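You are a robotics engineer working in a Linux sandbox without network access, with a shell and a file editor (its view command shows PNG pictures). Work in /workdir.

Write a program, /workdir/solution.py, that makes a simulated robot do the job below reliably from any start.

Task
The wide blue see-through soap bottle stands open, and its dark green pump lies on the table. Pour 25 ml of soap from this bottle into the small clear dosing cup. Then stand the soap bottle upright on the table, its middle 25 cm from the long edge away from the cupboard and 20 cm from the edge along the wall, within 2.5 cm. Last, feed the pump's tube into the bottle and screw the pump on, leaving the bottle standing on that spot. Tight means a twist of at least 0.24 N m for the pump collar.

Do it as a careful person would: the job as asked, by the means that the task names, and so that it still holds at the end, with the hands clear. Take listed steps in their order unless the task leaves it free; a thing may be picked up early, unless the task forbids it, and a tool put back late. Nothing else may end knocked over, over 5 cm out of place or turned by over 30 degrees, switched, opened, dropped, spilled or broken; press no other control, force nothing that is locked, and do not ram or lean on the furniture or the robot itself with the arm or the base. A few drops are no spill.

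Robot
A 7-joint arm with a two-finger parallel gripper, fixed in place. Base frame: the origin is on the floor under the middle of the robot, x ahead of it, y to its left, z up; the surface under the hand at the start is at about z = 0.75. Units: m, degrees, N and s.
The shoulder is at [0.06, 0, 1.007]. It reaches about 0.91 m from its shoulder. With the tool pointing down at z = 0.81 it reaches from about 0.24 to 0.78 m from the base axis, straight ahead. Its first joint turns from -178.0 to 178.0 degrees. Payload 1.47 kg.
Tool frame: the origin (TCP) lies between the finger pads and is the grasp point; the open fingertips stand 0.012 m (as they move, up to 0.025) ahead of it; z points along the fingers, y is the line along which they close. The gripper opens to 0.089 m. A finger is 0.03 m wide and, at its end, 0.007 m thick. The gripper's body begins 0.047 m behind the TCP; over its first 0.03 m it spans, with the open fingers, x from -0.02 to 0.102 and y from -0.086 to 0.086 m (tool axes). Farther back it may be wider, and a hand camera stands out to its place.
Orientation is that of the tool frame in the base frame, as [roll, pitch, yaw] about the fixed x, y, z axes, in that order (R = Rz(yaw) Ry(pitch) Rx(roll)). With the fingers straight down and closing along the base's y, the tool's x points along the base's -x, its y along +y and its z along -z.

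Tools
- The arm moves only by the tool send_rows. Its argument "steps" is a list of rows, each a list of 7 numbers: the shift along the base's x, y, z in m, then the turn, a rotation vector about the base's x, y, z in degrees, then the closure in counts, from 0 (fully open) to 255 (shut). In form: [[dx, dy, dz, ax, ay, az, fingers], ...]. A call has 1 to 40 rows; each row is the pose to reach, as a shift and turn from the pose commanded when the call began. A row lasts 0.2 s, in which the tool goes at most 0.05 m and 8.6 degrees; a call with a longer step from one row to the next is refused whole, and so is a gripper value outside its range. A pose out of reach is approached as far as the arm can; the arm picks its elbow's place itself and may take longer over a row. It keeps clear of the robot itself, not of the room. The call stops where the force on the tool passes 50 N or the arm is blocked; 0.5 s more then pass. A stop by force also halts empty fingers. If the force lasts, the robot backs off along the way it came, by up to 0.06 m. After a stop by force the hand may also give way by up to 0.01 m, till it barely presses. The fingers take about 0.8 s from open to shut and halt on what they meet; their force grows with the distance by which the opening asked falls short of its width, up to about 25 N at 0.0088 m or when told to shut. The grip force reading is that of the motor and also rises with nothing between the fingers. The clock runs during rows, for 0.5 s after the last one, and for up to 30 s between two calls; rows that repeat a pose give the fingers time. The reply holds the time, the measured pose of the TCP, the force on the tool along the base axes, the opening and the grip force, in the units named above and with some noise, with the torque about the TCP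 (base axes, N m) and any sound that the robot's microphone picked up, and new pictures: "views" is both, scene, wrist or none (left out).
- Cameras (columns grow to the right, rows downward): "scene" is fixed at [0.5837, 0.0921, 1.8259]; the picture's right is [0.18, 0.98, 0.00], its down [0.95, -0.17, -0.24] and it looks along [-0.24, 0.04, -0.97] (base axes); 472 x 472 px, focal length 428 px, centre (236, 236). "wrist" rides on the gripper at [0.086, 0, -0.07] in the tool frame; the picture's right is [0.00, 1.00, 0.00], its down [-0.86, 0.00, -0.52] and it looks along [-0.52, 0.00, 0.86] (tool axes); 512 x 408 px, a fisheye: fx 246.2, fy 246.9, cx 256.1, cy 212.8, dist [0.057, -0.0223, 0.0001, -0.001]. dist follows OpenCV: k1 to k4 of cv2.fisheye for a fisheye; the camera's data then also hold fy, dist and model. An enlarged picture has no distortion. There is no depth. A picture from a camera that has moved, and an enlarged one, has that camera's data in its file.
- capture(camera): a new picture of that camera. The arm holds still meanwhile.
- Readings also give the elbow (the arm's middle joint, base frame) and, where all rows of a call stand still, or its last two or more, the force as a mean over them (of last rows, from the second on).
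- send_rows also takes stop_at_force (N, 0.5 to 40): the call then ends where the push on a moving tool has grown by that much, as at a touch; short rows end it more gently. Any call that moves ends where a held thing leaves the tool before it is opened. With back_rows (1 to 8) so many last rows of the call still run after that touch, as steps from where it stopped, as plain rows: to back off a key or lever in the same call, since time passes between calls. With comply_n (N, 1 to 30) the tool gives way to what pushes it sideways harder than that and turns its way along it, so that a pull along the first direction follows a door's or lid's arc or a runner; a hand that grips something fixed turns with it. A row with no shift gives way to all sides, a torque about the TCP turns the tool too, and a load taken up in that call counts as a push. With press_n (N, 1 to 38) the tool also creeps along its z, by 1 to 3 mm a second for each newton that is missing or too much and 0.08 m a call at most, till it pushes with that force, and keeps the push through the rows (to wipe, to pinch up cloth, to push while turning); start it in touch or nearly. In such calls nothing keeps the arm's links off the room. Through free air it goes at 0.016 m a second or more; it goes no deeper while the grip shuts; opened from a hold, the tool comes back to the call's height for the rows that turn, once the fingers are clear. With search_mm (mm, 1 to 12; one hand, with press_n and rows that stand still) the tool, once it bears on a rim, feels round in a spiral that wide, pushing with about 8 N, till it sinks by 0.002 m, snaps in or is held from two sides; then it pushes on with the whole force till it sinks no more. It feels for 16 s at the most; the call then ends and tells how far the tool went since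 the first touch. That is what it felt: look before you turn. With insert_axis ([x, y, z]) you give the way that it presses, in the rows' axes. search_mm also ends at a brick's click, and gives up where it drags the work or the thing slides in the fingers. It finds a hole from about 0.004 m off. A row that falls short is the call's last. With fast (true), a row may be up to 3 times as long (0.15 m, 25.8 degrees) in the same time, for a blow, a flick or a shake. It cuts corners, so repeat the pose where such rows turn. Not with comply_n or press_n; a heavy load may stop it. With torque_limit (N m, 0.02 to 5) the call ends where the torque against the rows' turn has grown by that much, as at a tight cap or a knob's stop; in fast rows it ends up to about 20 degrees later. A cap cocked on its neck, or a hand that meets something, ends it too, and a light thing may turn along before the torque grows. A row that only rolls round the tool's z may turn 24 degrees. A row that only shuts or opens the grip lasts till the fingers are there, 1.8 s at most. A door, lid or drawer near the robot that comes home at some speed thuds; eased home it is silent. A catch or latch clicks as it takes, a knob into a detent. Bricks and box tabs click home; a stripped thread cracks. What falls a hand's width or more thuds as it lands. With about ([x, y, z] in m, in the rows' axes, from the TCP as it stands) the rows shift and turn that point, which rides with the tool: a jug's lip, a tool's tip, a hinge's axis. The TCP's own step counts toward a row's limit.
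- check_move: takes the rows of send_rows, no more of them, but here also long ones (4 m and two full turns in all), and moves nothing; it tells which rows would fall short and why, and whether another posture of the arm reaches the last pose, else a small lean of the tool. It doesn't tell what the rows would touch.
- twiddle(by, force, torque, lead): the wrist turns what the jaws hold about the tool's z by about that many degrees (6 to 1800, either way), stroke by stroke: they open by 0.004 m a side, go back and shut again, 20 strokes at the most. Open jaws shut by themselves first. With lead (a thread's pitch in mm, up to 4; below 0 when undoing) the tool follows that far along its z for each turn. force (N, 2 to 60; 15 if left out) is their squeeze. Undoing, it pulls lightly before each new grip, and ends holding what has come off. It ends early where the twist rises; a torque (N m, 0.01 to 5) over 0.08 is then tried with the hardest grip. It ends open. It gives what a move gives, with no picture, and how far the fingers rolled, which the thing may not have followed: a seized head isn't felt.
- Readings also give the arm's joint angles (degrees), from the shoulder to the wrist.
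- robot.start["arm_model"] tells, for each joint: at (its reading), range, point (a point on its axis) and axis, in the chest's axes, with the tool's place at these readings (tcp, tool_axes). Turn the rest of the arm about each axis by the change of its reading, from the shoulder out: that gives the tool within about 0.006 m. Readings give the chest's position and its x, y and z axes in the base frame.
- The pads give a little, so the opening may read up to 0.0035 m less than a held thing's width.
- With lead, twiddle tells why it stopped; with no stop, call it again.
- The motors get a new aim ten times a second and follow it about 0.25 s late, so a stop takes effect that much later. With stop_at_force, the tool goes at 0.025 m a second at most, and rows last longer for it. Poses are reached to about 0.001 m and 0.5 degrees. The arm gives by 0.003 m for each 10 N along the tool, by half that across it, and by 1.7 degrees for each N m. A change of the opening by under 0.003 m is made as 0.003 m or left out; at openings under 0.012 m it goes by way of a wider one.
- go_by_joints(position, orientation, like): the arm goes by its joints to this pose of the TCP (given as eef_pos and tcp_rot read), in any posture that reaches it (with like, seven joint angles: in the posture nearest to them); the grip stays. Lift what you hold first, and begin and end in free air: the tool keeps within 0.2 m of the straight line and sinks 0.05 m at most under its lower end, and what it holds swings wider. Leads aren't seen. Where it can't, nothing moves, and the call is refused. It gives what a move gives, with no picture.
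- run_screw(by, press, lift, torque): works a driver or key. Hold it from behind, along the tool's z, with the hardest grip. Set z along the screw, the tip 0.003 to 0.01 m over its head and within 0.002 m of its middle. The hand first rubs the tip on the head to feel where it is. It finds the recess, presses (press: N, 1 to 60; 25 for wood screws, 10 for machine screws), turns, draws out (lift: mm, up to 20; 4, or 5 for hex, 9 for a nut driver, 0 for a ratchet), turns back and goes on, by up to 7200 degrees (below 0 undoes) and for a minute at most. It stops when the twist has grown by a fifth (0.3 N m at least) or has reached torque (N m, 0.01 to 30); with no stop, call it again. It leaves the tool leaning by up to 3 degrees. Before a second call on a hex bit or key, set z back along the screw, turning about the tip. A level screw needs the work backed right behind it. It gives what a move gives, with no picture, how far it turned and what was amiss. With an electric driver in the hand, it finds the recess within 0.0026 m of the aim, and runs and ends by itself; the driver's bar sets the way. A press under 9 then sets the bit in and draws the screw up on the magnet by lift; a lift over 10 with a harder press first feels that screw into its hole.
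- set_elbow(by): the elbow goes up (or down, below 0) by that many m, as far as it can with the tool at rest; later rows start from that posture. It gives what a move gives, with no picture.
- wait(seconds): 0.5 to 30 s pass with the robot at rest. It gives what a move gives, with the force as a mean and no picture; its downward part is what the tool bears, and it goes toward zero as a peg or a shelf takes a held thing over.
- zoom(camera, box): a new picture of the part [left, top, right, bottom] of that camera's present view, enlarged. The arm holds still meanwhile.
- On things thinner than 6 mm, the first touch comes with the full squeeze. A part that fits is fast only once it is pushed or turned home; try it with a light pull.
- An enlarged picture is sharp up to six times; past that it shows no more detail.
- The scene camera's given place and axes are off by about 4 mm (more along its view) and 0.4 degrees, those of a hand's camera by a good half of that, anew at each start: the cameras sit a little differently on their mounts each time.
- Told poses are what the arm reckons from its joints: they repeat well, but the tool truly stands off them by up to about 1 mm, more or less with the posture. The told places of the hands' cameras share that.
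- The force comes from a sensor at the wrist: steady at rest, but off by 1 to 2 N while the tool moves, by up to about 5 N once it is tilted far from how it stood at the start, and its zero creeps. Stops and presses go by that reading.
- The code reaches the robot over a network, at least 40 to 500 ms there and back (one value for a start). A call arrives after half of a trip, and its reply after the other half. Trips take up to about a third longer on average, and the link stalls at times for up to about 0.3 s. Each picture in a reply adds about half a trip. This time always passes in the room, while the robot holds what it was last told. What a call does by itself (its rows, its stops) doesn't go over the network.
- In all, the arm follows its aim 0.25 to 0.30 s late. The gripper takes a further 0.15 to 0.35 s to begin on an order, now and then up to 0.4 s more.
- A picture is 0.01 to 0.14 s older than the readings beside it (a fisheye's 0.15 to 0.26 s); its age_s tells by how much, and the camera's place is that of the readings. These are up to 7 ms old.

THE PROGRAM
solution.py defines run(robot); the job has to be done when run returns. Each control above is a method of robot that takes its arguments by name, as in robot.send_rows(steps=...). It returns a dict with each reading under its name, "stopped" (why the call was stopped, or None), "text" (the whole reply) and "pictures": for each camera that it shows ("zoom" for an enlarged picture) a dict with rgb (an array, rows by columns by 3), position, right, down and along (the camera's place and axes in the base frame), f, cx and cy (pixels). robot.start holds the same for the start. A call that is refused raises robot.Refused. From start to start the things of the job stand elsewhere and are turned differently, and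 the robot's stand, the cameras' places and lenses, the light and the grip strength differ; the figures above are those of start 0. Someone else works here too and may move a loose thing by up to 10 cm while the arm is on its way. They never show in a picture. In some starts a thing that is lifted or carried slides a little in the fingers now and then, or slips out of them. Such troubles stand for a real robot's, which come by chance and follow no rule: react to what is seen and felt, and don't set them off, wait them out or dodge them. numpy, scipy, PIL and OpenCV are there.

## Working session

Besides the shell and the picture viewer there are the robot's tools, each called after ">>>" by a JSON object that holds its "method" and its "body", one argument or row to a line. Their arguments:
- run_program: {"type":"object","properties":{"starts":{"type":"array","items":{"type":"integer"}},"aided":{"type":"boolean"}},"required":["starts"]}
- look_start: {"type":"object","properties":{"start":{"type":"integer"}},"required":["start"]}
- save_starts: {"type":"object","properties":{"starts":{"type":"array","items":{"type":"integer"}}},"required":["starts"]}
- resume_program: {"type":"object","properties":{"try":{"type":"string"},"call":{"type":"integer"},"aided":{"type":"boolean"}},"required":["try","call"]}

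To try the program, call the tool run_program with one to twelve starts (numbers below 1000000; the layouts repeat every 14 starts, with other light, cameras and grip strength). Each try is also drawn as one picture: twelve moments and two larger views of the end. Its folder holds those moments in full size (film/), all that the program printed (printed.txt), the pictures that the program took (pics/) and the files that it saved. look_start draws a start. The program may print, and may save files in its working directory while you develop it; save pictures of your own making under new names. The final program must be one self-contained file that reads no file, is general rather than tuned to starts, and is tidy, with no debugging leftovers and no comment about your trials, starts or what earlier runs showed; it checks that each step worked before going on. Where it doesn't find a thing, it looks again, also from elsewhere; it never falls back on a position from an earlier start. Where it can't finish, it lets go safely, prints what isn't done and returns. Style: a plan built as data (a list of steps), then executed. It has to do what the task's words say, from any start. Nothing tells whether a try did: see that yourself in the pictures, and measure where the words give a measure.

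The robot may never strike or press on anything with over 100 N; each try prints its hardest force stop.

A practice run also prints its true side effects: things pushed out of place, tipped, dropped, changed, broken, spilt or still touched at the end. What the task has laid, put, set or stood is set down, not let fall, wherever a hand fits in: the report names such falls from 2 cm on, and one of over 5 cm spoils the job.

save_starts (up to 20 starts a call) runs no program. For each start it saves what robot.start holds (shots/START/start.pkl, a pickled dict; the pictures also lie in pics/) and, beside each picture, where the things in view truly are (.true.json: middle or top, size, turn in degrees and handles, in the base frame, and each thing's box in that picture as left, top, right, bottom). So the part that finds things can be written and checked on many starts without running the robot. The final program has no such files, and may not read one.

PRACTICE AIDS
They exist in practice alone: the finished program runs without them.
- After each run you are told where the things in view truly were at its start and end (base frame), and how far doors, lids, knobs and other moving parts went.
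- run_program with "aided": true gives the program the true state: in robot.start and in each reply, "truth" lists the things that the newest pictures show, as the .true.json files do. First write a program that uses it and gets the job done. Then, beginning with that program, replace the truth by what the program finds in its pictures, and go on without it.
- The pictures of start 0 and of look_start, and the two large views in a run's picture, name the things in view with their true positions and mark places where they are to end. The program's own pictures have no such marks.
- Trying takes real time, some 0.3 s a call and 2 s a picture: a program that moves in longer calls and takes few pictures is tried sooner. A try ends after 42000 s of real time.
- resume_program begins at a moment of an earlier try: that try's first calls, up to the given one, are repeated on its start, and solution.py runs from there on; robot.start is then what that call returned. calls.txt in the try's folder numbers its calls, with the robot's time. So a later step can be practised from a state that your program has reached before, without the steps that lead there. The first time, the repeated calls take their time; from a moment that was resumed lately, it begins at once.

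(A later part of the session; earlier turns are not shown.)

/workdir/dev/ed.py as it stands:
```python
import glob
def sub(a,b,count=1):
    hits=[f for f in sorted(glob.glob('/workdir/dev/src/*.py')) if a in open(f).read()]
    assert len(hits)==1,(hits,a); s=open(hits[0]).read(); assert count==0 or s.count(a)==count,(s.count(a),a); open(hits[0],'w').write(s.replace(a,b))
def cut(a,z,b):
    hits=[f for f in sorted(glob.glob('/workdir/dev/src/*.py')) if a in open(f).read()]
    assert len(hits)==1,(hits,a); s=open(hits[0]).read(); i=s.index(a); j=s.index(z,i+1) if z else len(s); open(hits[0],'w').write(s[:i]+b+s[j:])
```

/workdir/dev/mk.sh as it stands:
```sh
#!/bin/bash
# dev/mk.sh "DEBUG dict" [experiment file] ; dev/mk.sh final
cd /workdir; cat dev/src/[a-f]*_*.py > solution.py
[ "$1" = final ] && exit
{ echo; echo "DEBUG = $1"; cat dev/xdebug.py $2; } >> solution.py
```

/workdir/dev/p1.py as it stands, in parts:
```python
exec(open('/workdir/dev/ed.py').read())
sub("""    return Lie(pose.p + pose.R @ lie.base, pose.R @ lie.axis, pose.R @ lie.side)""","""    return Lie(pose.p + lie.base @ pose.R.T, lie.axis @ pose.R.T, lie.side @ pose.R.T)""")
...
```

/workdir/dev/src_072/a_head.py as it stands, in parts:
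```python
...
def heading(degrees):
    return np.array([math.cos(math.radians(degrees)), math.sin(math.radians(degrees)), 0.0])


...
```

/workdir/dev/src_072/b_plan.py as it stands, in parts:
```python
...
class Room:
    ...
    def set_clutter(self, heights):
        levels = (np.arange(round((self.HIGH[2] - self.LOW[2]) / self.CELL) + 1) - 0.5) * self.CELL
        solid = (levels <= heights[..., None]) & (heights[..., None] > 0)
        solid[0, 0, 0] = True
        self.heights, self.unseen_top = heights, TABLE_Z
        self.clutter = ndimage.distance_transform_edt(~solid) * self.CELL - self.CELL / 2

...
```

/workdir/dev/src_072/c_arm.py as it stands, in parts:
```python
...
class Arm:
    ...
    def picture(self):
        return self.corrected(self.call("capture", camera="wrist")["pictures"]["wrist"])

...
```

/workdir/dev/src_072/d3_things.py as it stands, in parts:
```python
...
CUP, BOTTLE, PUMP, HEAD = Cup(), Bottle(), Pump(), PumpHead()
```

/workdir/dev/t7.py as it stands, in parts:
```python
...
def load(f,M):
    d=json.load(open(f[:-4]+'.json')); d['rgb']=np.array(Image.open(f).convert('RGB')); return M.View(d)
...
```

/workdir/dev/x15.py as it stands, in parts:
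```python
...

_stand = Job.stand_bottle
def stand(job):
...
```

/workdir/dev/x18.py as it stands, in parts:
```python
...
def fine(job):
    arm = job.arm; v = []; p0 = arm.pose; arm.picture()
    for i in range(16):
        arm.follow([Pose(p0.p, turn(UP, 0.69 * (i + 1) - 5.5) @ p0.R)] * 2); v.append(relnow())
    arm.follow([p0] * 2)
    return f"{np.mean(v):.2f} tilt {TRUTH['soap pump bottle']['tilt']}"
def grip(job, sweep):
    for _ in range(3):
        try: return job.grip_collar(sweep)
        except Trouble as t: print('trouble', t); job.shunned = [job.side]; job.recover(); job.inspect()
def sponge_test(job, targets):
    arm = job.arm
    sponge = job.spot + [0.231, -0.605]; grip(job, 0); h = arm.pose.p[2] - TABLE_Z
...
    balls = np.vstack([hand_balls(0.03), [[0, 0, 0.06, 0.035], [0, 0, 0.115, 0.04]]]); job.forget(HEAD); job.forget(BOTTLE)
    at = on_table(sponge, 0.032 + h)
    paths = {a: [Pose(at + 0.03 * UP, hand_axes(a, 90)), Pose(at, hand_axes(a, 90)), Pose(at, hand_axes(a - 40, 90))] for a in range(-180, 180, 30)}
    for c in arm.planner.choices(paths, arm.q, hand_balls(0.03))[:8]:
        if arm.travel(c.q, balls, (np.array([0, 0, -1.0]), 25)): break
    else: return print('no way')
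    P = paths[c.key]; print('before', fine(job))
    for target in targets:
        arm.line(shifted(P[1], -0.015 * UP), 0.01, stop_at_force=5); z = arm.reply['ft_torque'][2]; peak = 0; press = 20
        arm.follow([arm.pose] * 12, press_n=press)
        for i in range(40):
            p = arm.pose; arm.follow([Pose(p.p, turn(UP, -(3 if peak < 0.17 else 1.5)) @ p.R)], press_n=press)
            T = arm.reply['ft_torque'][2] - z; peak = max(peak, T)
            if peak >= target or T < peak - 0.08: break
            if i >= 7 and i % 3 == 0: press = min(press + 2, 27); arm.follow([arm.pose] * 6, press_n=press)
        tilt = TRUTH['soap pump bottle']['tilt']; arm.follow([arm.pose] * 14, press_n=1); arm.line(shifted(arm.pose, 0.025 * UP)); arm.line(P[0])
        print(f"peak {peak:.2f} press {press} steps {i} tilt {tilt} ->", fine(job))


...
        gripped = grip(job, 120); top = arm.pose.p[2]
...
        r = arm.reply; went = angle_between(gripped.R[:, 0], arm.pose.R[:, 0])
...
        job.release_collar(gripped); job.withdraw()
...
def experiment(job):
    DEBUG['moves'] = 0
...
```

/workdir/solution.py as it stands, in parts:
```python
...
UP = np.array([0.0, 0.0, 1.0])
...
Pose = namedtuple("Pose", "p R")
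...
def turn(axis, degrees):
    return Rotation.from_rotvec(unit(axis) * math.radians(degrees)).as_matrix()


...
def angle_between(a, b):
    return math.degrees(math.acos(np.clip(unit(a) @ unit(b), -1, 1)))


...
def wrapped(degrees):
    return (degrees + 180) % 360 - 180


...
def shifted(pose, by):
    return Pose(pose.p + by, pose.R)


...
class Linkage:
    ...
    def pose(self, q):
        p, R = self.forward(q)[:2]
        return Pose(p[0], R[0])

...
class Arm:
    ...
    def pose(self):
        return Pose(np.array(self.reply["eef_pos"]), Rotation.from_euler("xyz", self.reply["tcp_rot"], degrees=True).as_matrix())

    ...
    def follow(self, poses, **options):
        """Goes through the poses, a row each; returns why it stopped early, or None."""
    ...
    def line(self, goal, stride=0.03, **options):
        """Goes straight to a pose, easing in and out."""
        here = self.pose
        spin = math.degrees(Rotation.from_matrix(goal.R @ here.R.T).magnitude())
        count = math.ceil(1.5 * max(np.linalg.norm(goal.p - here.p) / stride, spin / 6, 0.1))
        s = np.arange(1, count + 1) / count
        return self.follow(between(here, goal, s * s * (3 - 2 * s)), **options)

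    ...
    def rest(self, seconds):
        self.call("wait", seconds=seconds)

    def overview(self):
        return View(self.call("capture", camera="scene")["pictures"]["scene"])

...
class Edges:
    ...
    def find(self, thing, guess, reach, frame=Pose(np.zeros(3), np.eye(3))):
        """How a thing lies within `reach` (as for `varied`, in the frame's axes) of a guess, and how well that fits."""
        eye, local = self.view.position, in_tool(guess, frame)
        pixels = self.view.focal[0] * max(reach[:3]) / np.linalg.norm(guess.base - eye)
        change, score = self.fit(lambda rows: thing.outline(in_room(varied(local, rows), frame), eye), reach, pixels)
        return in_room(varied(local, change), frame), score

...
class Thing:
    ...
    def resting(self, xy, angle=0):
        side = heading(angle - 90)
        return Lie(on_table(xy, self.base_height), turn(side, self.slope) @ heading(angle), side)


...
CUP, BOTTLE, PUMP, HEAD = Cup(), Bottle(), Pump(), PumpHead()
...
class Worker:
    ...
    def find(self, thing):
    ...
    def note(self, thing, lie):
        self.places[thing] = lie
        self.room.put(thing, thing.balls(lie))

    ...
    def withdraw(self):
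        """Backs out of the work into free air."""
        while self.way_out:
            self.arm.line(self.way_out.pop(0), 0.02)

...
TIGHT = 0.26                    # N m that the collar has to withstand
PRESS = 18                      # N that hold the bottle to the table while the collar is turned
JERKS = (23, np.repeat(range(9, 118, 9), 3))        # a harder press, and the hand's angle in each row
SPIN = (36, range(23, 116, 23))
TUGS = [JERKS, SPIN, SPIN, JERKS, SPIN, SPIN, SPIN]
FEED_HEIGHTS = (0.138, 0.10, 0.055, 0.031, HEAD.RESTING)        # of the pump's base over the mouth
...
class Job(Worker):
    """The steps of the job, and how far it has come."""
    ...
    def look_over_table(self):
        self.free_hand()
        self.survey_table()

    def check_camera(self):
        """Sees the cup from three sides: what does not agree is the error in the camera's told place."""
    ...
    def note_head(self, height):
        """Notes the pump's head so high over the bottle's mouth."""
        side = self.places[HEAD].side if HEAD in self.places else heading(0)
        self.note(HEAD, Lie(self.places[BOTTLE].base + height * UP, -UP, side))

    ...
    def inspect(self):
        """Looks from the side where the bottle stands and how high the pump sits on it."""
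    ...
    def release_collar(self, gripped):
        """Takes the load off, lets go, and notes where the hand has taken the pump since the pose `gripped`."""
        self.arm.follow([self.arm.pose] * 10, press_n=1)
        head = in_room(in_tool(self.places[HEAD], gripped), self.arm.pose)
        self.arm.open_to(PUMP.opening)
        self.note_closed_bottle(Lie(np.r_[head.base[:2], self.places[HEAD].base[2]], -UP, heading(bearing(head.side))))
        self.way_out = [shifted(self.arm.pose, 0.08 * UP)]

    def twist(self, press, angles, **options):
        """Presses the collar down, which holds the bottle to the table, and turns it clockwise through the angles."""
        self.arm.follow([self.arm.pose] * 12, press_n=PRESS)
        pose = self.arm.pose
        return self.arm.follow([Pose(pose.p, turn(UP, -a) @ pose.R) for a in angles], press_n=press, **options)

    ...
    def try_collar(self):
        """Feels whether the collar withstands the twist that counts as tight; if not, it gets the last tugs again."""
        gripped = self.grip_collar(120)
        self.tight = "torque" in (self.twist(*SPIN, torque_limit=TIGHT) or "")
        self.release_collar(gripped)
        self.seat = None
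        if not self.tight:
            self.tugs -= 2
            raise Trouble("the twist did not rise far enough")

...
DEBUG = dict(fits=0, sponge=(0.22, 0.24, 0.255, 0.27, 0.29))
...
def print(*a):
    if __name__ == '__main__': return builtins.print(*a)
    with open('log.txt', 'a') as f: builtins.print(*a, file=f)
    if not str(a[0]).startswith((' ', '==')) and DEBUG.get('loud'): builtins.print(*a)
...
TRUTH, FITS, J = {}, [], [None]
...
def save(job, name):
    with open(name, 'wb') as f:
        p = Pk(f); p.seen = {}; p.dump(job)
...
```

>>> {"method": "run_program", "body": {
  "starts": [111,112,113,114,115,116],
  "aided": false
}}

```text
start 111: the program ran to its end; ended at 888 s after 529 calls; force stops 0; side effects: none; picture: runs/072_start111/film.png
truly, at the start (base frame, m): soap pump bottle middle [0.276, 0.19, 0.817], turned 125.0 degrees; dosing cup middle [0.519, 0.0, 0.774], turned 113.0 degrees; table top top [0.7, 0.025, 0.75], turned 0.0 degrees; soap pump middle [0.656, 0.201, 0.76], slid to -0.0 (shut 0.0, open 0.011); pump collar middle [0.654, 0.289, 0.771], turned 0.0 degrees; jar lid middle [0.59, -0.15, 0.779], turned 0.0 degrees; travel jar middle [0.59, -0.15, 0.766], turned 0.0 degrees; white spray button middle [0.699, 0.367, 0.859], slid to -0.0 (shut 0.0, open 0.005); spray top middle [0.699, 0.367, 0.803], turned -25.0 degrees
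truly, at the end (base frame, m): soap pump bottle middle [0.485, 0.459, 0.817], turned 174.0 degrees; dosing cup middle [0.519, 0.0, 0.774], turned 113.0 degrees; table top top [0.7, 0.025, 0.75], turned 0.0 degrees; soap pump middle [0.481, 0.458, 0.913], slid to -0.0 (shut 0.0, open 0.011); pump swivel middle [0.485, 0.459, 0.893], turned to -0.0 degrees (shut 0.0, open 360.0); pump collar middle [0.485, 0.459, 0.825], turned -177.0 degrees; white spray button middle [0.699, 0.367, 0.859], slid to -0.0 (shut 0.0, open 0.005); spray hood middle [0.699, 0.367, 0.856], turned -25.0 degrees; spray top middle [0.699, 0.367, 0.803], turned -25.0 degrees; blue spray button middle [0.761, 0.357, 0.874], slid to -0.0 (shut 0.0, open 0.005); slim spray bottle middle [0.699, 0.367, 0.795], turned -25.0 degrees; spray top middle [0.761, 0.357, 0.811], turned 20.0 degrees
truly, parts that move: soap pump slides from 0 (shut) to 11 (open) mm: -0 at the start, -0 to -0 on the way, -0 at the end; white spray button slides from 0 (shut) to 5 (open) mm: -0 at the start, -0 to -0 on the way, -0 at the end; blue spray button slides from 0 (shut) to 5 (open) mm: -0 at the start, -0 to -0 on the way, -0 at the end; kitchen scale tare button slides from 0 (shut) to 2 (open) mm: -0 at the start, -0 to -0 on the way, -0 at the end; pump swivel turns from 0 (shut) to 360 (open) degrees: -0 at the start, -0 to -0 on the way, -0 at the end
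feel whether the collar is tight: the twist did not rise far enough
feel whether the collar is tight: the twist did not rise far enough
feel whether the collar is tight: the twist did not rise far enough
feel whether the collar is tight: the twist did not rise far enough
Could not feel whether the collar is tight. Not done: screwing the pump on tight

start 112: the program ran to its end; ended at 611 s after 343 calls; force stops 0; side effects: none; picture: runs/072_start112/film.png
truly, at the start (base frame, m): soap pump bottle middle [0.389, 0.142, 0.817], turned 77.0 degrees; dosing cup middle [0.328, -0.102, 0.774], turned 143.0 degrees; table top top [0.7, 0.025, 0.75], turned 0.0 degrees; white spray button middle [0.556, 0.496, 0.859], slid to -0.0 (shut 0.0, open 0.005); spray hood middle [0.556, 0.496, 0.856], turned -25.0 degrees; spray top middle [0.556, 0.496, 0.803], turned -25.0 degrees
truly, at the end (base frame, m): soap pump bottle middle [0.485, 0.453, 0.817], turned -135.0 degrees; table top top [0.7, 0.025, 0.75], turned 0.0 degrees; soap pump middle [0.481, 0.452, 0.913], slid to -0.0 (shut 0.0, open 0.011); pump swivel middle [0.485, 0.453, 0.893], turned to 0.0 degrees (shut 0.0, open 360.0); pump collar middle [0.485, 0.453, 0.825], turned -172.0 degrees; blue spray button middle [0.617, 0.486, 0.874], slid to -0.0 (shut 0.0, open 0.005); white spray button middle [0.556, 0.496, 0.859], slid to -0.0 (shut 0.0, open 0.005); spray hood middle [0.556, 0.496, 0.856], turned -25.0 degrees; spray top middle [0.617, 0.486, 0.811], turned 20.0 degrees; spray top middle [0.556, 0.496, 0.803], turned -25.0 degrees; tall spray bottle middle [0.617, 0.486, 0.803], turned 20.0 degrees; slim spray bottle middle [0.556, 0.496, 0.795], turned -25.0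 degrees
truly, parts that move: white spray button slides from 0 (shut) to 5 (open) mm: -0 at the start, -0 to -0 on the way, -0 at the end; blue spray button slides from 0 (shut) to 5 (open) mm: -0 at the start, -0 to -0 on the way, -0 at the end; soap pump slides from 0 (shut) to 11 (open) mm: -0 at the start, -0 to -0 on the way, -0 at the end; kitchen scale tare button slides from 0 (shut) to 2 (open) mm: -0 at the start, -0 to -0 on the way, -0 at the end; pump swivel turns from 0 (shut) to 360 (open) degrees: -0 at the start, -0 to -0 on the way, 0 at the end
Done, with 24.5 ml in the cup.

start 113: the program ran to its end; ended at 597 s after 359 calls; force stops 0; side effects: none; picture: runs/072_start113/film.png
truly, at the start (base frame, m): soap pump bottle middle [0.567, -0.013, 0.817], turned 37.0 degrees; dosing cup middle [0.381, 0.006, 0.774], turned 122.0 degrees; table top top [0.7, -0.075, 0.75], turned 0.0 degrees; jar lid middle [0.59, -0.25, 0.779], turned 0.0 degrees; soap pump middle [0.656, 0.101, 0.76], slid to -0.0 (shut 0.0, open 0.011); travel jar middle [0.59, -0.25, 0.766], turned 0.0 degrees; pump swivel middle [0.653, 0.122, 0.763], turned to -0.0 degrees (shut 0.0, open 360.0); pump collar middle [0.654, 0.189, 0.771], turned 0.0 degrees
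truly, at the end (base frame, m): soap pump bottle middle [0.487, 0.358, 0.817], turned -109.0 degrees; soap pump middle [0.489, 0.355, 0.913], slid to -0.0 (shut 0.0, open 0.011); pump swivel middle [0.487, 0.358, 0.893], turned to 0.0 degrees (shut 0.0, open 360.0); pump collar middle [0.487, 0.358, 0.825], turned -58.0 degrees; white spray button middle [0.699, 0.25, 0.859], slid to -0.0 (shut 0.0, open 0.005); spray hood middle [0.699, 0.25, 0.856], turned -25.0 degrees; spray top middle [0.699, 0.25, 0.803], turned -25.0 degrees; blue spray button middle [0.761, 0.24, 0.874], slid to -0.0 (shut 0.0, open 0.005); slim spray bottle middle [0.699, 0.25, 0.795], turned -25.0 degrees; spray top middle [0.761, 0.24, 0.811], turned 20.0 degrees; tall spray bottle middle [0.761, 0.24, 0.803], turned 20.0 degrees
truly, parts that move: soap pump slides from 0 (shut) to 11 (open) mm: -0 at the start, -0 to -0 on the way, -0 at the end; pump swivel turns from 0 (shut) to 360 (open) degrees: -0 at the start, -0 to -0 on the way, 0 at the end; white spray button slides from 0 (shut) to 5 (open) mm: -0 at the start, -0 to -0 on the way, -0 at the end; blue spray button slides from 0 (shut) to 5 (open) mm: -0 at the start, -0 to -0 on the way, -0 at the end
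Done, with 24.4 ml in the cup.

start 114: the program ran to its end; ended at 569 s after 345 calls; force stops 0; side effects: none; picture: runs/072_start114/film.png
truly, at the start (base frame, m): soap pump bottle middle [0.521, 0.189, 0.817], turned -136.0 degrees; dosing cup middle [0.529, 0.003, 0.774], turned 134.0 degrees; table top top [0.75, 0.025, 0.75], turned 0.0 degrees
truly, at the end (base frame, m): soap pump bottle middle [0.534, 0.446, 0.817], turned 17.0 degrees; dosing cup middle [0.529, 0.003, 0.774], turned 134.0 degrees; soap pump middle [0.536, 0.443, 0.913], slid to -0.0 (shut 0.0, open 0.011); pump swivel middle [0.534, 0.446, 0.893], turned to -0.0 degrees (shut 0.0, open 360.0); pump collar middle [0.534, 0.446, 0.825], turned -57.0 degrees; blue spray button middle [0.685, 0.486, 0.874], slid to -0.0 (shut 0.0, open 0.005); white spray button middle [0.623, 0.496, 0.859], slid to -0.0 (shut 0.0, open 0.005); spray hood middle [0.623, 0.496, 0.856], turned -25.0 degrees; spray top middle [0.685, 0.486, 0.811], turned 20.0 degrees; spray top middle [0.623, 0.496, 0.803], turned -25.0 degrees; slim spray bottle middle [0.623, 0.496, 0.795], turned -25.0 degrees; tall spray bottle middle [0.685, 0.486, 0.803], turned 20.0 degrees
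truly, parts that move: white spray button slides from 0 (shut) to 5 (open) mm: -0 at the start, -0 to -0 on the way, -0 at the end; blue spray button slides from 0 (shut) to 5 (open) mm: -0 at the start, -0 to -0 on the way, -0 at the end; soap pump slides from 0 (shut) to 11 (open) mm: -0 at the start, -0 to -0 on the way, -0 at the end; pump swivel turns from 0 (shut) to 360 (open) degrees: -0 at the start, -0 to -0 on the way, -0 at the end
Done, with 24.4 ml in the cup.

start 115: the program ran to its end; ended at 728 s after 366 calls; force stops 0; side effects: none; picture: runs/072_start115/film.png
truly, at the start (base frame, m): soap pump bottle middle [0.397, 0.227, 0.817], turned -99.0 degrees; dosing cup middle [0.481, 0.243, 0.774], turned -113.0 degrees; table top top [0.75, -0.025, 0.75], turned 0.0 degrees
truly, at the end (base frame, m): soap pump bottle middle [0.535, 0.408, 0.817], turned 121.0 degrees; dosing cup middle [0.481, 0.243, 0.774], turned -113.0 degrees; table top top [0.75, -0.025, 0.75], turned 0.0 degrees; soap pump middle [0.538, 0.405, 0.913], slid to -0.0 (shut 0.0, open 0.011); pump swivel middle [0.535, 0.408, 0.893], turned to -0.0 degrees (shut 0.0, open 360.0); pump collar middle [0.535, 0.408, 0.825], turned -36.0 degrees; white spray button middle [0.854, 0.446, 0.859], slid to -0.0 (shut 0.0, open 0.005); spray hood middle [0.854, 0.446, 0.856], turned -25.0 degrees; spray top middle [0.854, 0.446, 0.803], turned -25.0 degrees; slim spray bottle middle [0.854, 0.446, 0.795], turned -25.0 degrees; spray top middle [0.916, 0.436, 0.811], turned 20.0 degrees; tall spray bottle middle [0.916, 0.436, 0.803], turned 20.0 degrees
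truly, parts that move: white spray button slides from 0 (shut) to 5 (open) mm: -0 at the start, -0 to -0 on the way, -0 at the end; blue spray button slides from 0 (shut) to 5 (open) mm: -0 at the start, -0 to -0 on the way, -0 at the end; pump swivel turns from 0 (shut) to 360 (open) degrees: -0 at the start, -0 to -0 on the way, -0 at the end; soap pump slides from 0 (shut) to 11 (open) mm: -0 at the start, -0 to -0 on the way, -0 at the end
Done, with 24.3 ml in the cup.

start 116: the program ran to its end; ended at 737 s after 424 calls; force stops 0; side effects: none; picture: runs/072_start116/film.png
truly, at the start (base frame, m): soap pump bottle middle [0.541, 0.112, 0.817], turned -10.0 degrees; dosing cup middle [0.416, -0.035, 0.774], turned -1.0 degrees; table top top [0.7, -0.075, 0.75], turned 0.0 degrees; jar lid middle [0.59, -0.25, 0.779], turned 0.0 degrees; travel jar middle [0.59, -0.25, 0.766], turned 0.0 degrees
truly, at the end (base frame, m): soap pump bottle middle [0.488, 0.356, 0.817], turned -122.0 degrees; table top top [0.7, -0.075, 0.75], turned 0.0 degrees; soap pump middle [0.492, 0.355, 0.913], slid to -0.0 (shut 0.0, open 0.011); pump swivel middle [0.488, 0.356, 0.893], turned to 0.0 degrees (shut 0.0, open 360.0); pump collar middle [0.488, 0.356, 0.825], turned -15.0 degrees; white spray button middle [0.699, 0.281, 0.859], slid to -0.0 (shut 0.0, open 0.005); spray hood middle [0.699, 0.281, 0.856], turned -25.0 degrees; spray top middle [0.699, 0.281, 0.803], turned -25.0 degrees; blue spray button middle [0.761, 0.271, 0.874], slid to -0.0 (shut 0.0, open 0.005); slim spray bottle middle [0.699, 0.281, 0.795], turned -25.0 degrees; spray top middle [0.761, 0.271, 0.811], turned 20.0 degrees; tall spray bottle middle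 [0.761, 0.271, 0.803], turned 20.0 degrees
truly, parts that move: soap pump slides from 0 (shut) to 11 (open) mm: -0 at the start, -0 to -0 on the way, -0 at the end; white spray button slides from 0 (shut) to 5 (open) mm: -0 at the start, -0 to -0 on the way, -0 at the end; blue spray button slides from 0 (shut) to 5 (open) mm: -0 at the start, -0 to -0 on the way, -0 at the end; pump swivel turns from 0 (shut) to 360 (open) degrees: -0 at the start, -0 to -0 on the way, 0 at the end
pick up the bottle: a move did not arrive: stopped in row 7: the held thing left the tool; the commanded pose is now the measured one
the soap bottle slipped out of the fingers
feel whether the collar is tight: the twist did not rise far enough
Done, with 24.6 ml in the cup.
```

```bash
cd /workdir; for d in runs/072_start*; do echo "--- $d"; cut -c1-150 $d/printed.txt | head -14; done
```

```text
--- runs/072_start111
feel whether the collar is tight: the twist did not rise far enough
feel whether the collar is tight: the twist did not rise far enough
feel whether the collar is tight: the twist did not rise far enough
feel whether the collar is tight: the twist did not rise far enough
Could not feel whether the collar is tight. Not done: screwing the pump on tight
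--- runs/072_start112
Done, with 24.5 ml in the cup.
--- runs/072_start113
Done, with 24.4 ml in the cup.
--- runs/072_start114
Done, with 24.4 ml in the cup.
--- runs/072_start115
Done, with 24.3 ml in the cup.
--- runs/072_start116
pick up the bottle: a move did not arrive: stopped in row 7: the held thing left the tool; the commanded pose is now the measured one
the soap bottle slipped out of the fingers
feel whether the collar is tight: the twist did not rise far enough
Done, with 24.6 ml in the cup.
```

```bash
cd /workdir; tail -2 runs/072_start111/calls.txt
python3 - <<'EOF'
s=open('/workdir/dev/x15.py').read()
s=s[:s.index('_stand = Job.stand_bottle')]
s=s.replace("    arm.line(shifted(arm.pose, 0.1 * UP), 0.015)\n","    arm.line(shifted(arm.pose, 0.1 * UP), 0.015); print('lifted', arm.opening)\n")
s+='''
def setup(job):
    job.look_over_table(); job.find(CUP); job.check_camera(); job.arm.overview()
    b = np.array(TRUTH['soap pump bottle']['centre']); job.spot = b[:2]
    job.note(BOTTLE, BOTTLE.resting(b[:2])); job.fed = job.screwed = True; job.note_head(0.003); job.inspect()
    job.arm.rest(0.5); save(job, f"state_{job.arm.reply['t']:.1f}.pkl"); print(f"saved {job.arm.reply['t']:.1f}")
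def rounds(job, patterns):
    arm = job.arm; base = None
    for name, pre, press, angles, limit in patterns:
        gripped = grip(job, 120); top = arm.pose.p[2]
        if base is None: base = float(fine(job).split()[0])
        arm.follow([arm.pose] * 12, press_n=pre); p = arm.pose
        st = arm.follow([Pose(p.p, turn(UP, -a) @ p.R) for a in angles], press_n=press, torque_limit=limit)
        r = arm.reply; went = angle_between(gripped.R[:, 0], arm.pose.R[:, 0])
        arm.follow([arm.pose] * 12, press_n=1); slid = top - arm.pose.p[2]; f = float(fine(job).split()[0])
        job.release_collar(gripped); job.withdraw()
        print(f"{name} {pre}/{press} gain {wrapped(base - f):.2f} slid {slid * 1000:.0f} grip {r['finger_force']} F {r['force'][2]} T {r['ft_torque'][2]} went {went:.0f} {(st or '')[:60]}")
def experiment(job):
    DEBUG['moves'] = 0
    if not DEBUG.get('resume'): setup(job)
    if DEBUG.get('sponge'): sponge_test(job, DEBUG['sponge'])
    else: rounds(job, eval(DEBUG['patterns']))
'''
open('/workdir/dev/x18.py','w').write(s)
EOF
dev/mk.sh "dict(fits=0, sponge=(0.22, 0.24, 0.255, 0.27, 0.29))" dev/x18.py; python3 -c "import ast;ast.parse(open('solution.py').read())"
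```

```text
528 887.7 s go_by_joints
529 887.8 s zoom
```

>>> {"method": "resume_program", "body": {
  "try": "072_start111",
  "call": 529,
  "aided": true
}}

```text
start 111: the program crashed; ended at 888 s after 0 calls; force stops 0; side effects: none; picture: runs/073_start111/film.png
truly, at the start (base frame, m): soap pump bottle middle [0.276, 0.19, 0.817], turned 125.0 degrees; dosing cup middle [0.519, 0.0, 0.774], turned 113.0 degrees; table top top [0.7, 0.025, 0.75], turned 0.0 degrees; soap pump middle [0.656, 0.201, 0.76], slid to -0.0 (shut 0.0, open 0.011); pump collar middle [0.654, 0.289, 0.771], turned 0.0 degrees; jar lid middle [0.59, -0.15, 0.779], turned 0.0 degrees; travel jar middle [0.59, -0.15, 0.766], turned 0.0 degrees; white spray button middle [0.699, 0.367, 0.859], slid to -0.0 (shut 0.0, open 0.005); spray top middle [0.699, 0.367, 0.803], turned -25.0 degrees
truly, at the end (base frame, m): soap pump bottle middle [0.485, 0.459, 0.817], turned 174.0 degrees; dosing cup middle [0.519, 0.0, 0.774], turned 113.0 degrees; table top top [0.7, 0.025, 0.75], turned 0.0 degrees; soap pump middle [0.481, 0.458, 0.913], slid to -0.0 (shut 0.0, open 0.011); pump swivel middle [0.485, 0.459, 0.893], turned to -0.0 degrees (shut 0.0, open 360.0); pump collar middle [0.485, 0.459, 0.825], turned -177.0 degrees; white spray button middle [0.699, 0.367, 0.859], slid to -0.0 (shut 0.0, open 0.005); spray hood middle [0.699, 0.367, 0.856], turned -25.0 degrees; spray top middle [0.699, 0.367, 0.803], turned -25.0 degrees; blue spray button middle [0.761, 0.357, 0.874], slid to -0.0 (shut 0.0, open 0.005); slim spray bottle middle [0.699, 0.367, 0.795], turned -25.0 degrees; spray top middle [0.761, 0.357, 0.811], turned 20.0 degrees
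truly, parts that move: soap pump slides from 0 (shut) to 11 (open) mm: -0 at the start, -0 to -0 on the way, -0 at the end; white spray button slides from 0 (shut) to 5 (open) mm: -0 at the start, -0 to -0 on the way, -0 at the end; blue spray button slides from 0 (shut) to 5 (open) mm: -0 at the start, -0 to -0 on the way, -0 at the end; kitchen scale tare button slides from 0 (shut) to 2 (open) mm: -0 at the start, -0 to -0 on the way, -0 at the end; pump swivel turns from 0 (shut) to 360 (open) degrees: -0 at the start, -0 to -0 on the way, -0 at the end
Traceback (most recent call last):
  File "solution.py", line 1493, in run
    job = _Job(robot)
  File "solution.py", line 1030, in __init__
    super().__init__(robot)
    ~~~~~~~~~~~~~~~~^^^^^^^
  File "solution.py", line 799, in __init__
    self.arm = Arm(robot, self.room)
               ~~~^^^^^^^^^^^^^^^^^^
  File "solution.py", line 336, in __init__
    self.lens = View(robot.start["pictures"]["wrist"])
                     ~~~~~~~~~~~~~~~~~~~~~~~^^^^^^^^^
KeyError: 'wrist'
```

```bash
cd /workdir; d=$(ls -dt runs/*/ | head -1); echo $d; cut -c1-160 $d/log.txt | head -30
```

```text
runs/073_start111/cut: runs/073_start111//log.txt: No such file or directory
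```

>>> {"method": "save_starts", "body": {
  "starts": [111]
}}

```text
shots/111: start.pkl, pics/000_scene.true.json, pics/000_wrist.true.json
```

```bash
cd /workdir; sed -n '/^class Room/,/^class Linkage\|^class Planner/p' dev/src/b_plan.py | head -60
python3 - <<'EOF'
s=open('/workdir/dev/x18.py').read()
a=s.index('def setup(job):'); z=s.index('def rounds(')
s=s[:a]+'''def setup(job):
    job.room.set_clutter(job.room.heights * 0); job.arm.picture(); job.arm.overview()
    for x, y, h in ((0.699, 0.367, 0.06), (0.761, 0.357, 0.07), (0.519, 0.0, 0.0), (0.6, -0.28, 0.03), (0.69, -0.285, 0.03)): job.room.things[x, y] = np.array([[x, y, 0.75 + h, 0.06]])
    b = np.array([0.485, 0.459]); job.spot = b; job.room.wall = (np.array([0, 1.0]), 0.65)
    job.note(BOTTLE, BOTTLE.resting(b)); job.fed = job.screwed = True; job.note_head(0.003)
    job.note(HEAD, job.places[HEAD]._replace(side=heading(194)))
_Job0 = _Job
class _Job(_Job0):
    def __init__(self, robot):
        now = robot.start; robot.start = pickle.load(open('/workdir/shots/111/start.pkl', 'rb'))
        _Job0.__init__(self, robot); self.arm.reply = now
'''+s[z:]
open('/workdir/dev/x18.py','w').write(s)
EOF
dev/mk.sh "dict(fits=0, sponge=(0.24, 0.26, 0.28))" dev/x18.py; ls shots/111
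```

```text
class Room:
    """What the arm has to keep clear of: table, wall, mast, clutter and the things of the job."""

    CELL = 0.01
    LOW, HIGH = np.array([0.1, -0.7, TABLE_Z]), np.array([1.1, 0.8, TABLE_Z + 0.4])

    def __init__(self):
        self.wall = (np.array([0.0, 1.0]), 0.52)        # outward normal and offset; cautious till seen
        self.unseen_top = TABLE_Z + 0.17                # how high things may stand till they are seen
        self.heights, self.clutter = np.inf, None
        self.things = {}                                # thing: balls that cover it

    @classmethod
    def grid(cls, cell):
        x, y = np.meshgrid(*(np.arange(low, high + cell / 2, cell) for low, high in zip(cls.LOW[:2], cls.HIGH[:2])), indexing="ij")
        return np.dstack([x, y, np.full_like(x, TABLE_Z)])

    def set_clutter(self, heights):
        levels = (np.arange(round((self.HIGH[2] - self.LOW[2]) / self.CELL) + 1) - 0.5) * self.CELL
        solid = (levels <= heights[..., None]) & (heights[..., None] > 0)
        solid[0, 0, 0] = True
        self.heights, self.unseen_top = heights, TABLE_Z
        self.clutter = ndimage.distance_transform_edt(~solid) * self.CELL - self.CELL / 2

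    def put(self, thing, balls):
        """Makes a thing an obstacle of its own, and no longer part of the clutter."""
        self.things[thing] = balls
        gaps = np.linalg.norm(self.grid(self.CELL)[..., None, :2] - balls[:, :2], axis=-1) - balls[:, 3]
        self.set_clutter(np.where(gaps.min(axis=-1) < 0.018, 0.0, self.heights))

    def distance(self, X, ignore=None):
        """Distance of the points X from the nearest obstacle."""
        d = np.minimum(X[..., 2] - self.unseen_top, self.wall[1] - X[..., :2] @ self.wall[0])
        d = np.minimum(d, np.linalg.norm(X[..., :2] - MAST, axis=-1) - MAST_RADIUS)
        if self.clutter is not None:
            cells = np.moveaxis((X - self.LOW) / self.CELL, -1, 0)
            d = np.minimum(d, ndimage.map_coordinates(self.clutter, cells, order=1, cval=1.0))
        for thing, balls in self.things.items():
            for ball in balls if thing is not ignore else ():
                d = np.minimum(d, np.linalg.norm(X - ball[:3], axis=-1) - ball[3])
        return d


Choice = namedtuple("Choice", "cost key q")


class Planner:
pics
start.pkl
```

```bash
cd /workdir; sed -i 's/job.room.heights \* 0/np.zeros(Room.grid(Room.CELL).shape[:2])/' dev/x18.py; dev/mk.sh "dict(fits=0, sponge=(0.22, 0.24, 0.255, 0.27, 0.29))" dev/x18.py
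```

```text
(no output)
```

>>> {"method": "resume_program", "body": {
  "try": "072_start111",
  "call": 529,
  "aided": true
}}

```text
start 111: the program ran to its end; ended at 1172 s after 250 calls; force stops 0; side effects: soap bottle tipped; soap bottle is still touched; soap bottle/cap is still touched; picture: runs/075_start111/film.png
truly, at the start (base frame, m): soap pump bottle middle [0.276, 0.19, 0.817], turned 125.0 degrees; dosing cup middle [0.519, 0.0, 0.774], turned 113.0 degrees; table top top [0.7, 0.025, 0.75], turned 0.0 degrees; soap pump middle [0.656, 0.201, 0.76], slid to -0.0 (shut 0.0, open 0.011); pump collar middle [0.654, 0.289, 0.771], turned 0.0 degrees; jar lid middle [0.59, -0.15, 0.779], turned 0.0 degrees; travel jar middle [0.59, -0.15, 0.766], turned 0.0 degrees; white spray button middle [0.699, 0.367, 0.859], slid to -0.0 (shut 0.0, open 0.005); spray top middle [0.699, 0.367, 0.803], turned -25.0 degrees
truly, at the end (base frame, m): soap pump bottle middle [0.665, -0.12, 0.956], turned -3.0 degrees; dosing cup middle [0.519, 0.0, 0.774], turned 113.0 degrees; table top top [0.7, 0.025, 0.75], turned 0.0 degrees; pump collar middle [0.672, -0.124, 0.954], turned -31.0 degrees; pump swivel middle [0.728, -0.156, 0.935], turned to 0.0 degrees (shut 0.0, open 360.0); soap pump middle [0.747, -0.166, 0.934], slid to -0.0 (shut 0.0, open 0.011); bottle cap middle [0.69, -0.285, 0.831], turned -95.0 degrees; sponge middle [0.701, -0.144, 0.766]; bottle cap middle [0.6, -0.28, 0.831], turned -85.0 degrees; jar lid middle [0.59, -0.15, 0.779], turned 0.0 degrees; medium travel bottle middle [0.69, -0.285, 0.793], turned -95.0 degrees; travel jar middle [0.59, -0.15, 0.766], turned 0.0 degrees; funnel middle [0.795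, -0.27, 0.787], turned 110.0 degrees; medium travel bottle middle [0.6, -0.28, 0.793], turned -85.0 degrees; mixing cup middle [0.785, -0.395, 0.8], turned 0.0 degrees; khaki cloth middle [0.997, -0.124, 0.764], its own corners [[0.858, -0.258, 0.753], [1.08, -0.336, 0.753], [1.149, 0.006, 0.753], [0.932, 0.088, 0.753]], 52% lying open
truly, parts that move: soap pump slides from 0 (shut) to 11 (open) mm: -0 at the start, -0 to -0 on the way, -0 at the end; white spray button slides from 0 (shut) to 5 (open) mm: -0 at the start, -0 to -0 on the way, -0 at the end; pump swivel turns from 0 (shut) to 360 (open) degrees: -0 at the start, -0 to -0 on the way, 0 at the end; blue spray button slides from 0 (shut) to 5 (open) mm: -0 at the start, -0 to -0 on the way, -0 at the end
```

```bash
cd /workdir; d=$(ls -dt runs/*/ | head -1); echo $d; cut -c1-160 $d/log.txt | head -30
```

```text
runs/075_start111/
lifted 0.0276
before 8.81 tilt 1
peak 0.22 press 20 steps 7 tilt 2 -> 8.75 tilt 3
peak 0.24 press 22 steps 12 tilt 5 -> 8.56 tilt 5
peak 0.26 press 26 steps 16 tilt 10 -> 8.62 tilt 12
peak 0.17 press 27 steps 25 tilt 68 -> 20.81 tilt 68
peak 0.29 press 27 steps 23 tilt 107 -> -28.31 tilt 106
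```

```bash
cd /workdir; dev/mk.sh "dict(fits=0, patterns='''[('spin', 18, 36, SPIN[1], 0.24), ('spin', 18, 36, SPIN[1], 0.22), ('spin', 28, 38, SPIN[1], 0.26), ('jerks', 28, 28, JERKS[1], 0.26), ('jerks', 18, 34, JERKS[1], 0.26), ('bigjerks', 26, 30, np.repeat(SPIN[1], 3), 0.26), ('slow', 18, 36, range(8, 121, 8), 0.26)]''')" dev/x18.py
```

```text
(no output)
```

>>> {"method": "resume_program", "body": {
  "try": "072_start111",
  "call": 529,
  "aided": true
}}

```text
start 111: the program ran to its end; ended at 1216 s after 235 calls; force stops 0; side effects: none; picture: runs/076_start111/film.png
truly, at the start (base frame, m): soap pump bottle middle [0.276, 0.19, 0.817], turned 125.0 degrees; dosing cup middle [0.519, 0.0, 0.774], turned 113.0 degrees; table top top [0.7, 0.025, 0.75], turned 0.0 degrees; soap pump middle [0.656, 0.201, 0.76], slid to -0.0 (shut 0.0, open 0.011); pump collar middle [0.654, 0.289, 0.771], turned 0.0 degrees; jar lid middle [0.59, -0.15, 0.779], turned 0.0 degrees; travel jar middle [0.59, -0.15, 0.766], turned 0.0 degrees; white spray button middle [0.699, 0.367, 0.859], slid to -0.0 (shut 0.0, open 0.005); spray top middle [0.699, 0.367, 0.803], turned -25.0 degrees
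truly, at the end (base frame, m): soap pump bottle middle [0.543, 0.488, 0.817], turned 31.0 degrees; dosing cup middle [0.519, 0.0, 0.774], turned 113.0 degrees; table top top [0.7, 0.025, 0.75], turned 0.0 degrees; soap pump middle [0.546, 0.491, 0.913], slid to -0.0 (shut 0.0, open 0.011); pump swivel middle [0.543, 0.488, 0.893], turned to -0.0 degrees (shut 0.0, open 360.0); pump collar middle [0.543, 0.488, 0.825], turned 39.0 degrees; white spray button middle [0.699, 0.367, 0.859], slid to -0.0 (shut 0.0, open 0.005); spray hood middle [0.699, 0.367, 0.856], turned -25.0 degrees; spray top middle [0.699, 0.367, 0.803], turned -25.0 degrees; slim spray bottle middle [0.699, 0.367, 0.795], turned -25.0 degrees; blue spray button middle [0.761, 0.357, 0.874], slid to -0.0 (shut 0.0, open 0.005); spray top middle [0.761, 0.357, 0.811], turned 20.0 degrees; tall spray bottle middle [0.761, 0.357, 0.803], turned 20.0 degrees
truly, parts that move: soap pump slides from 0 (shut) to 11 (open) mm: -0 at the start, -0 to -0 on the way, -0 at the end; white spray button slides from 0 (shut) to 5 (open) mm: -0 at the start, -0 to -0 on the way, -0 at the end; pump swivel turns from 0 (shut) to 360 (open) degrees: -0 at the start, -0 to -0 on the way, -0 at the end; blue spray button slides from 0 (shut) to 5 (open) mm: -0 at the start, -0 to -0 on the way, -0 at the end
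```

```bash
cd /workdir; d=$(ls -dt runs/*/ | head -1); echo $d; cut -c1-160 $d/log.txt | head -30
```

```text
runs/076_start111/
spin 18/36 gain 0.32 slid 10 grip 27.6 F 2.1 T 0.0 went 102 stopped in row 5: the torque grew by the amount asked; the c
spin 18/36 gain 0.19 slid 12 grip 28.5 F 1.8 T -0.01 went 104 stopped in row 5: the torque grew by the amount asked; the c
spin 28/38 gain 0.44 slid 12 grip 27.9 F 2.1 T 0.01 went 105 stopped in row 5: the torque grew by the amount asked; the c
jerks 28/28 gain 0.13 slid 2 grip 28.0 F 28.0 T 0.23 went 116 
jerks 18/34 gain 0.44 slid 6 grip 27.4 F 0.1 T -0.02 went 18 stopped in row 8: the torque grew by the amount asked; the c
bigjerks 26/30 gain 0.32 slid 4 grip 27.7 F 2.1 T 0.01 went 46 stopped in row 7: the torque grew by the amount asked; the c
slow 18/36 gain 0.38 slid 3 grip 27.8 F 2.4 T -0.01 went 35 stopped in row 5: the torque grew by the amount asked; the c
```

```bash
cd /workdir; cat > /tmp/e.py <<'EOF'
exec(open('dev/ed.py').read())
sub("""JERKS = (23, np.repeat(range(9, 118, 9), 3))        # a harder press, and the hand's angle in each row
SPIN = (36, range(23, 116, 23))
""", """JERKS = (23, np.repeat(range(9, 118, 9), 3))        # ways to twist harder: the press, and the hand's angle in each row
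SPIN = (36, range(23, 116, 23))
STEADY = (36, range(8, 121, 8))
""")
sub("self.twist(*SPIN, torque_limit=TIGHT)", "self.twist(*STEADY, torque_limit=TIGHT)")
EOF
python3 /tmp/e.py; dev/mk.sh final; cp solution.py dev/final_077.py; rm -rf dev/src_077; cp -r dev/src dev/src_077; grep -c "DEBUG\|open(" solution.py; diff solution.py dev/final_072.py
```

```text
0
1018c1018
< JERKS = (23, np.repeat(range(9, 118, 9), 3))        # ways to twist harder: the press, and the hand's angle in each row
---
> JERKS = (23, np.repeat(range(9, 118, 9), 3))        # a harder press, and the hand's angle in each row
1020d1019
< STEADY = (36, range(8, 121, 8))
1317c1316
<         self.tight = "torque" in (self.twist(*STEADY, torque_limit=TIGHT) or "")
---
>         self.tight = "torque" in (self.twist(*SPIN, torque_limit=TIGHT) or "")
```

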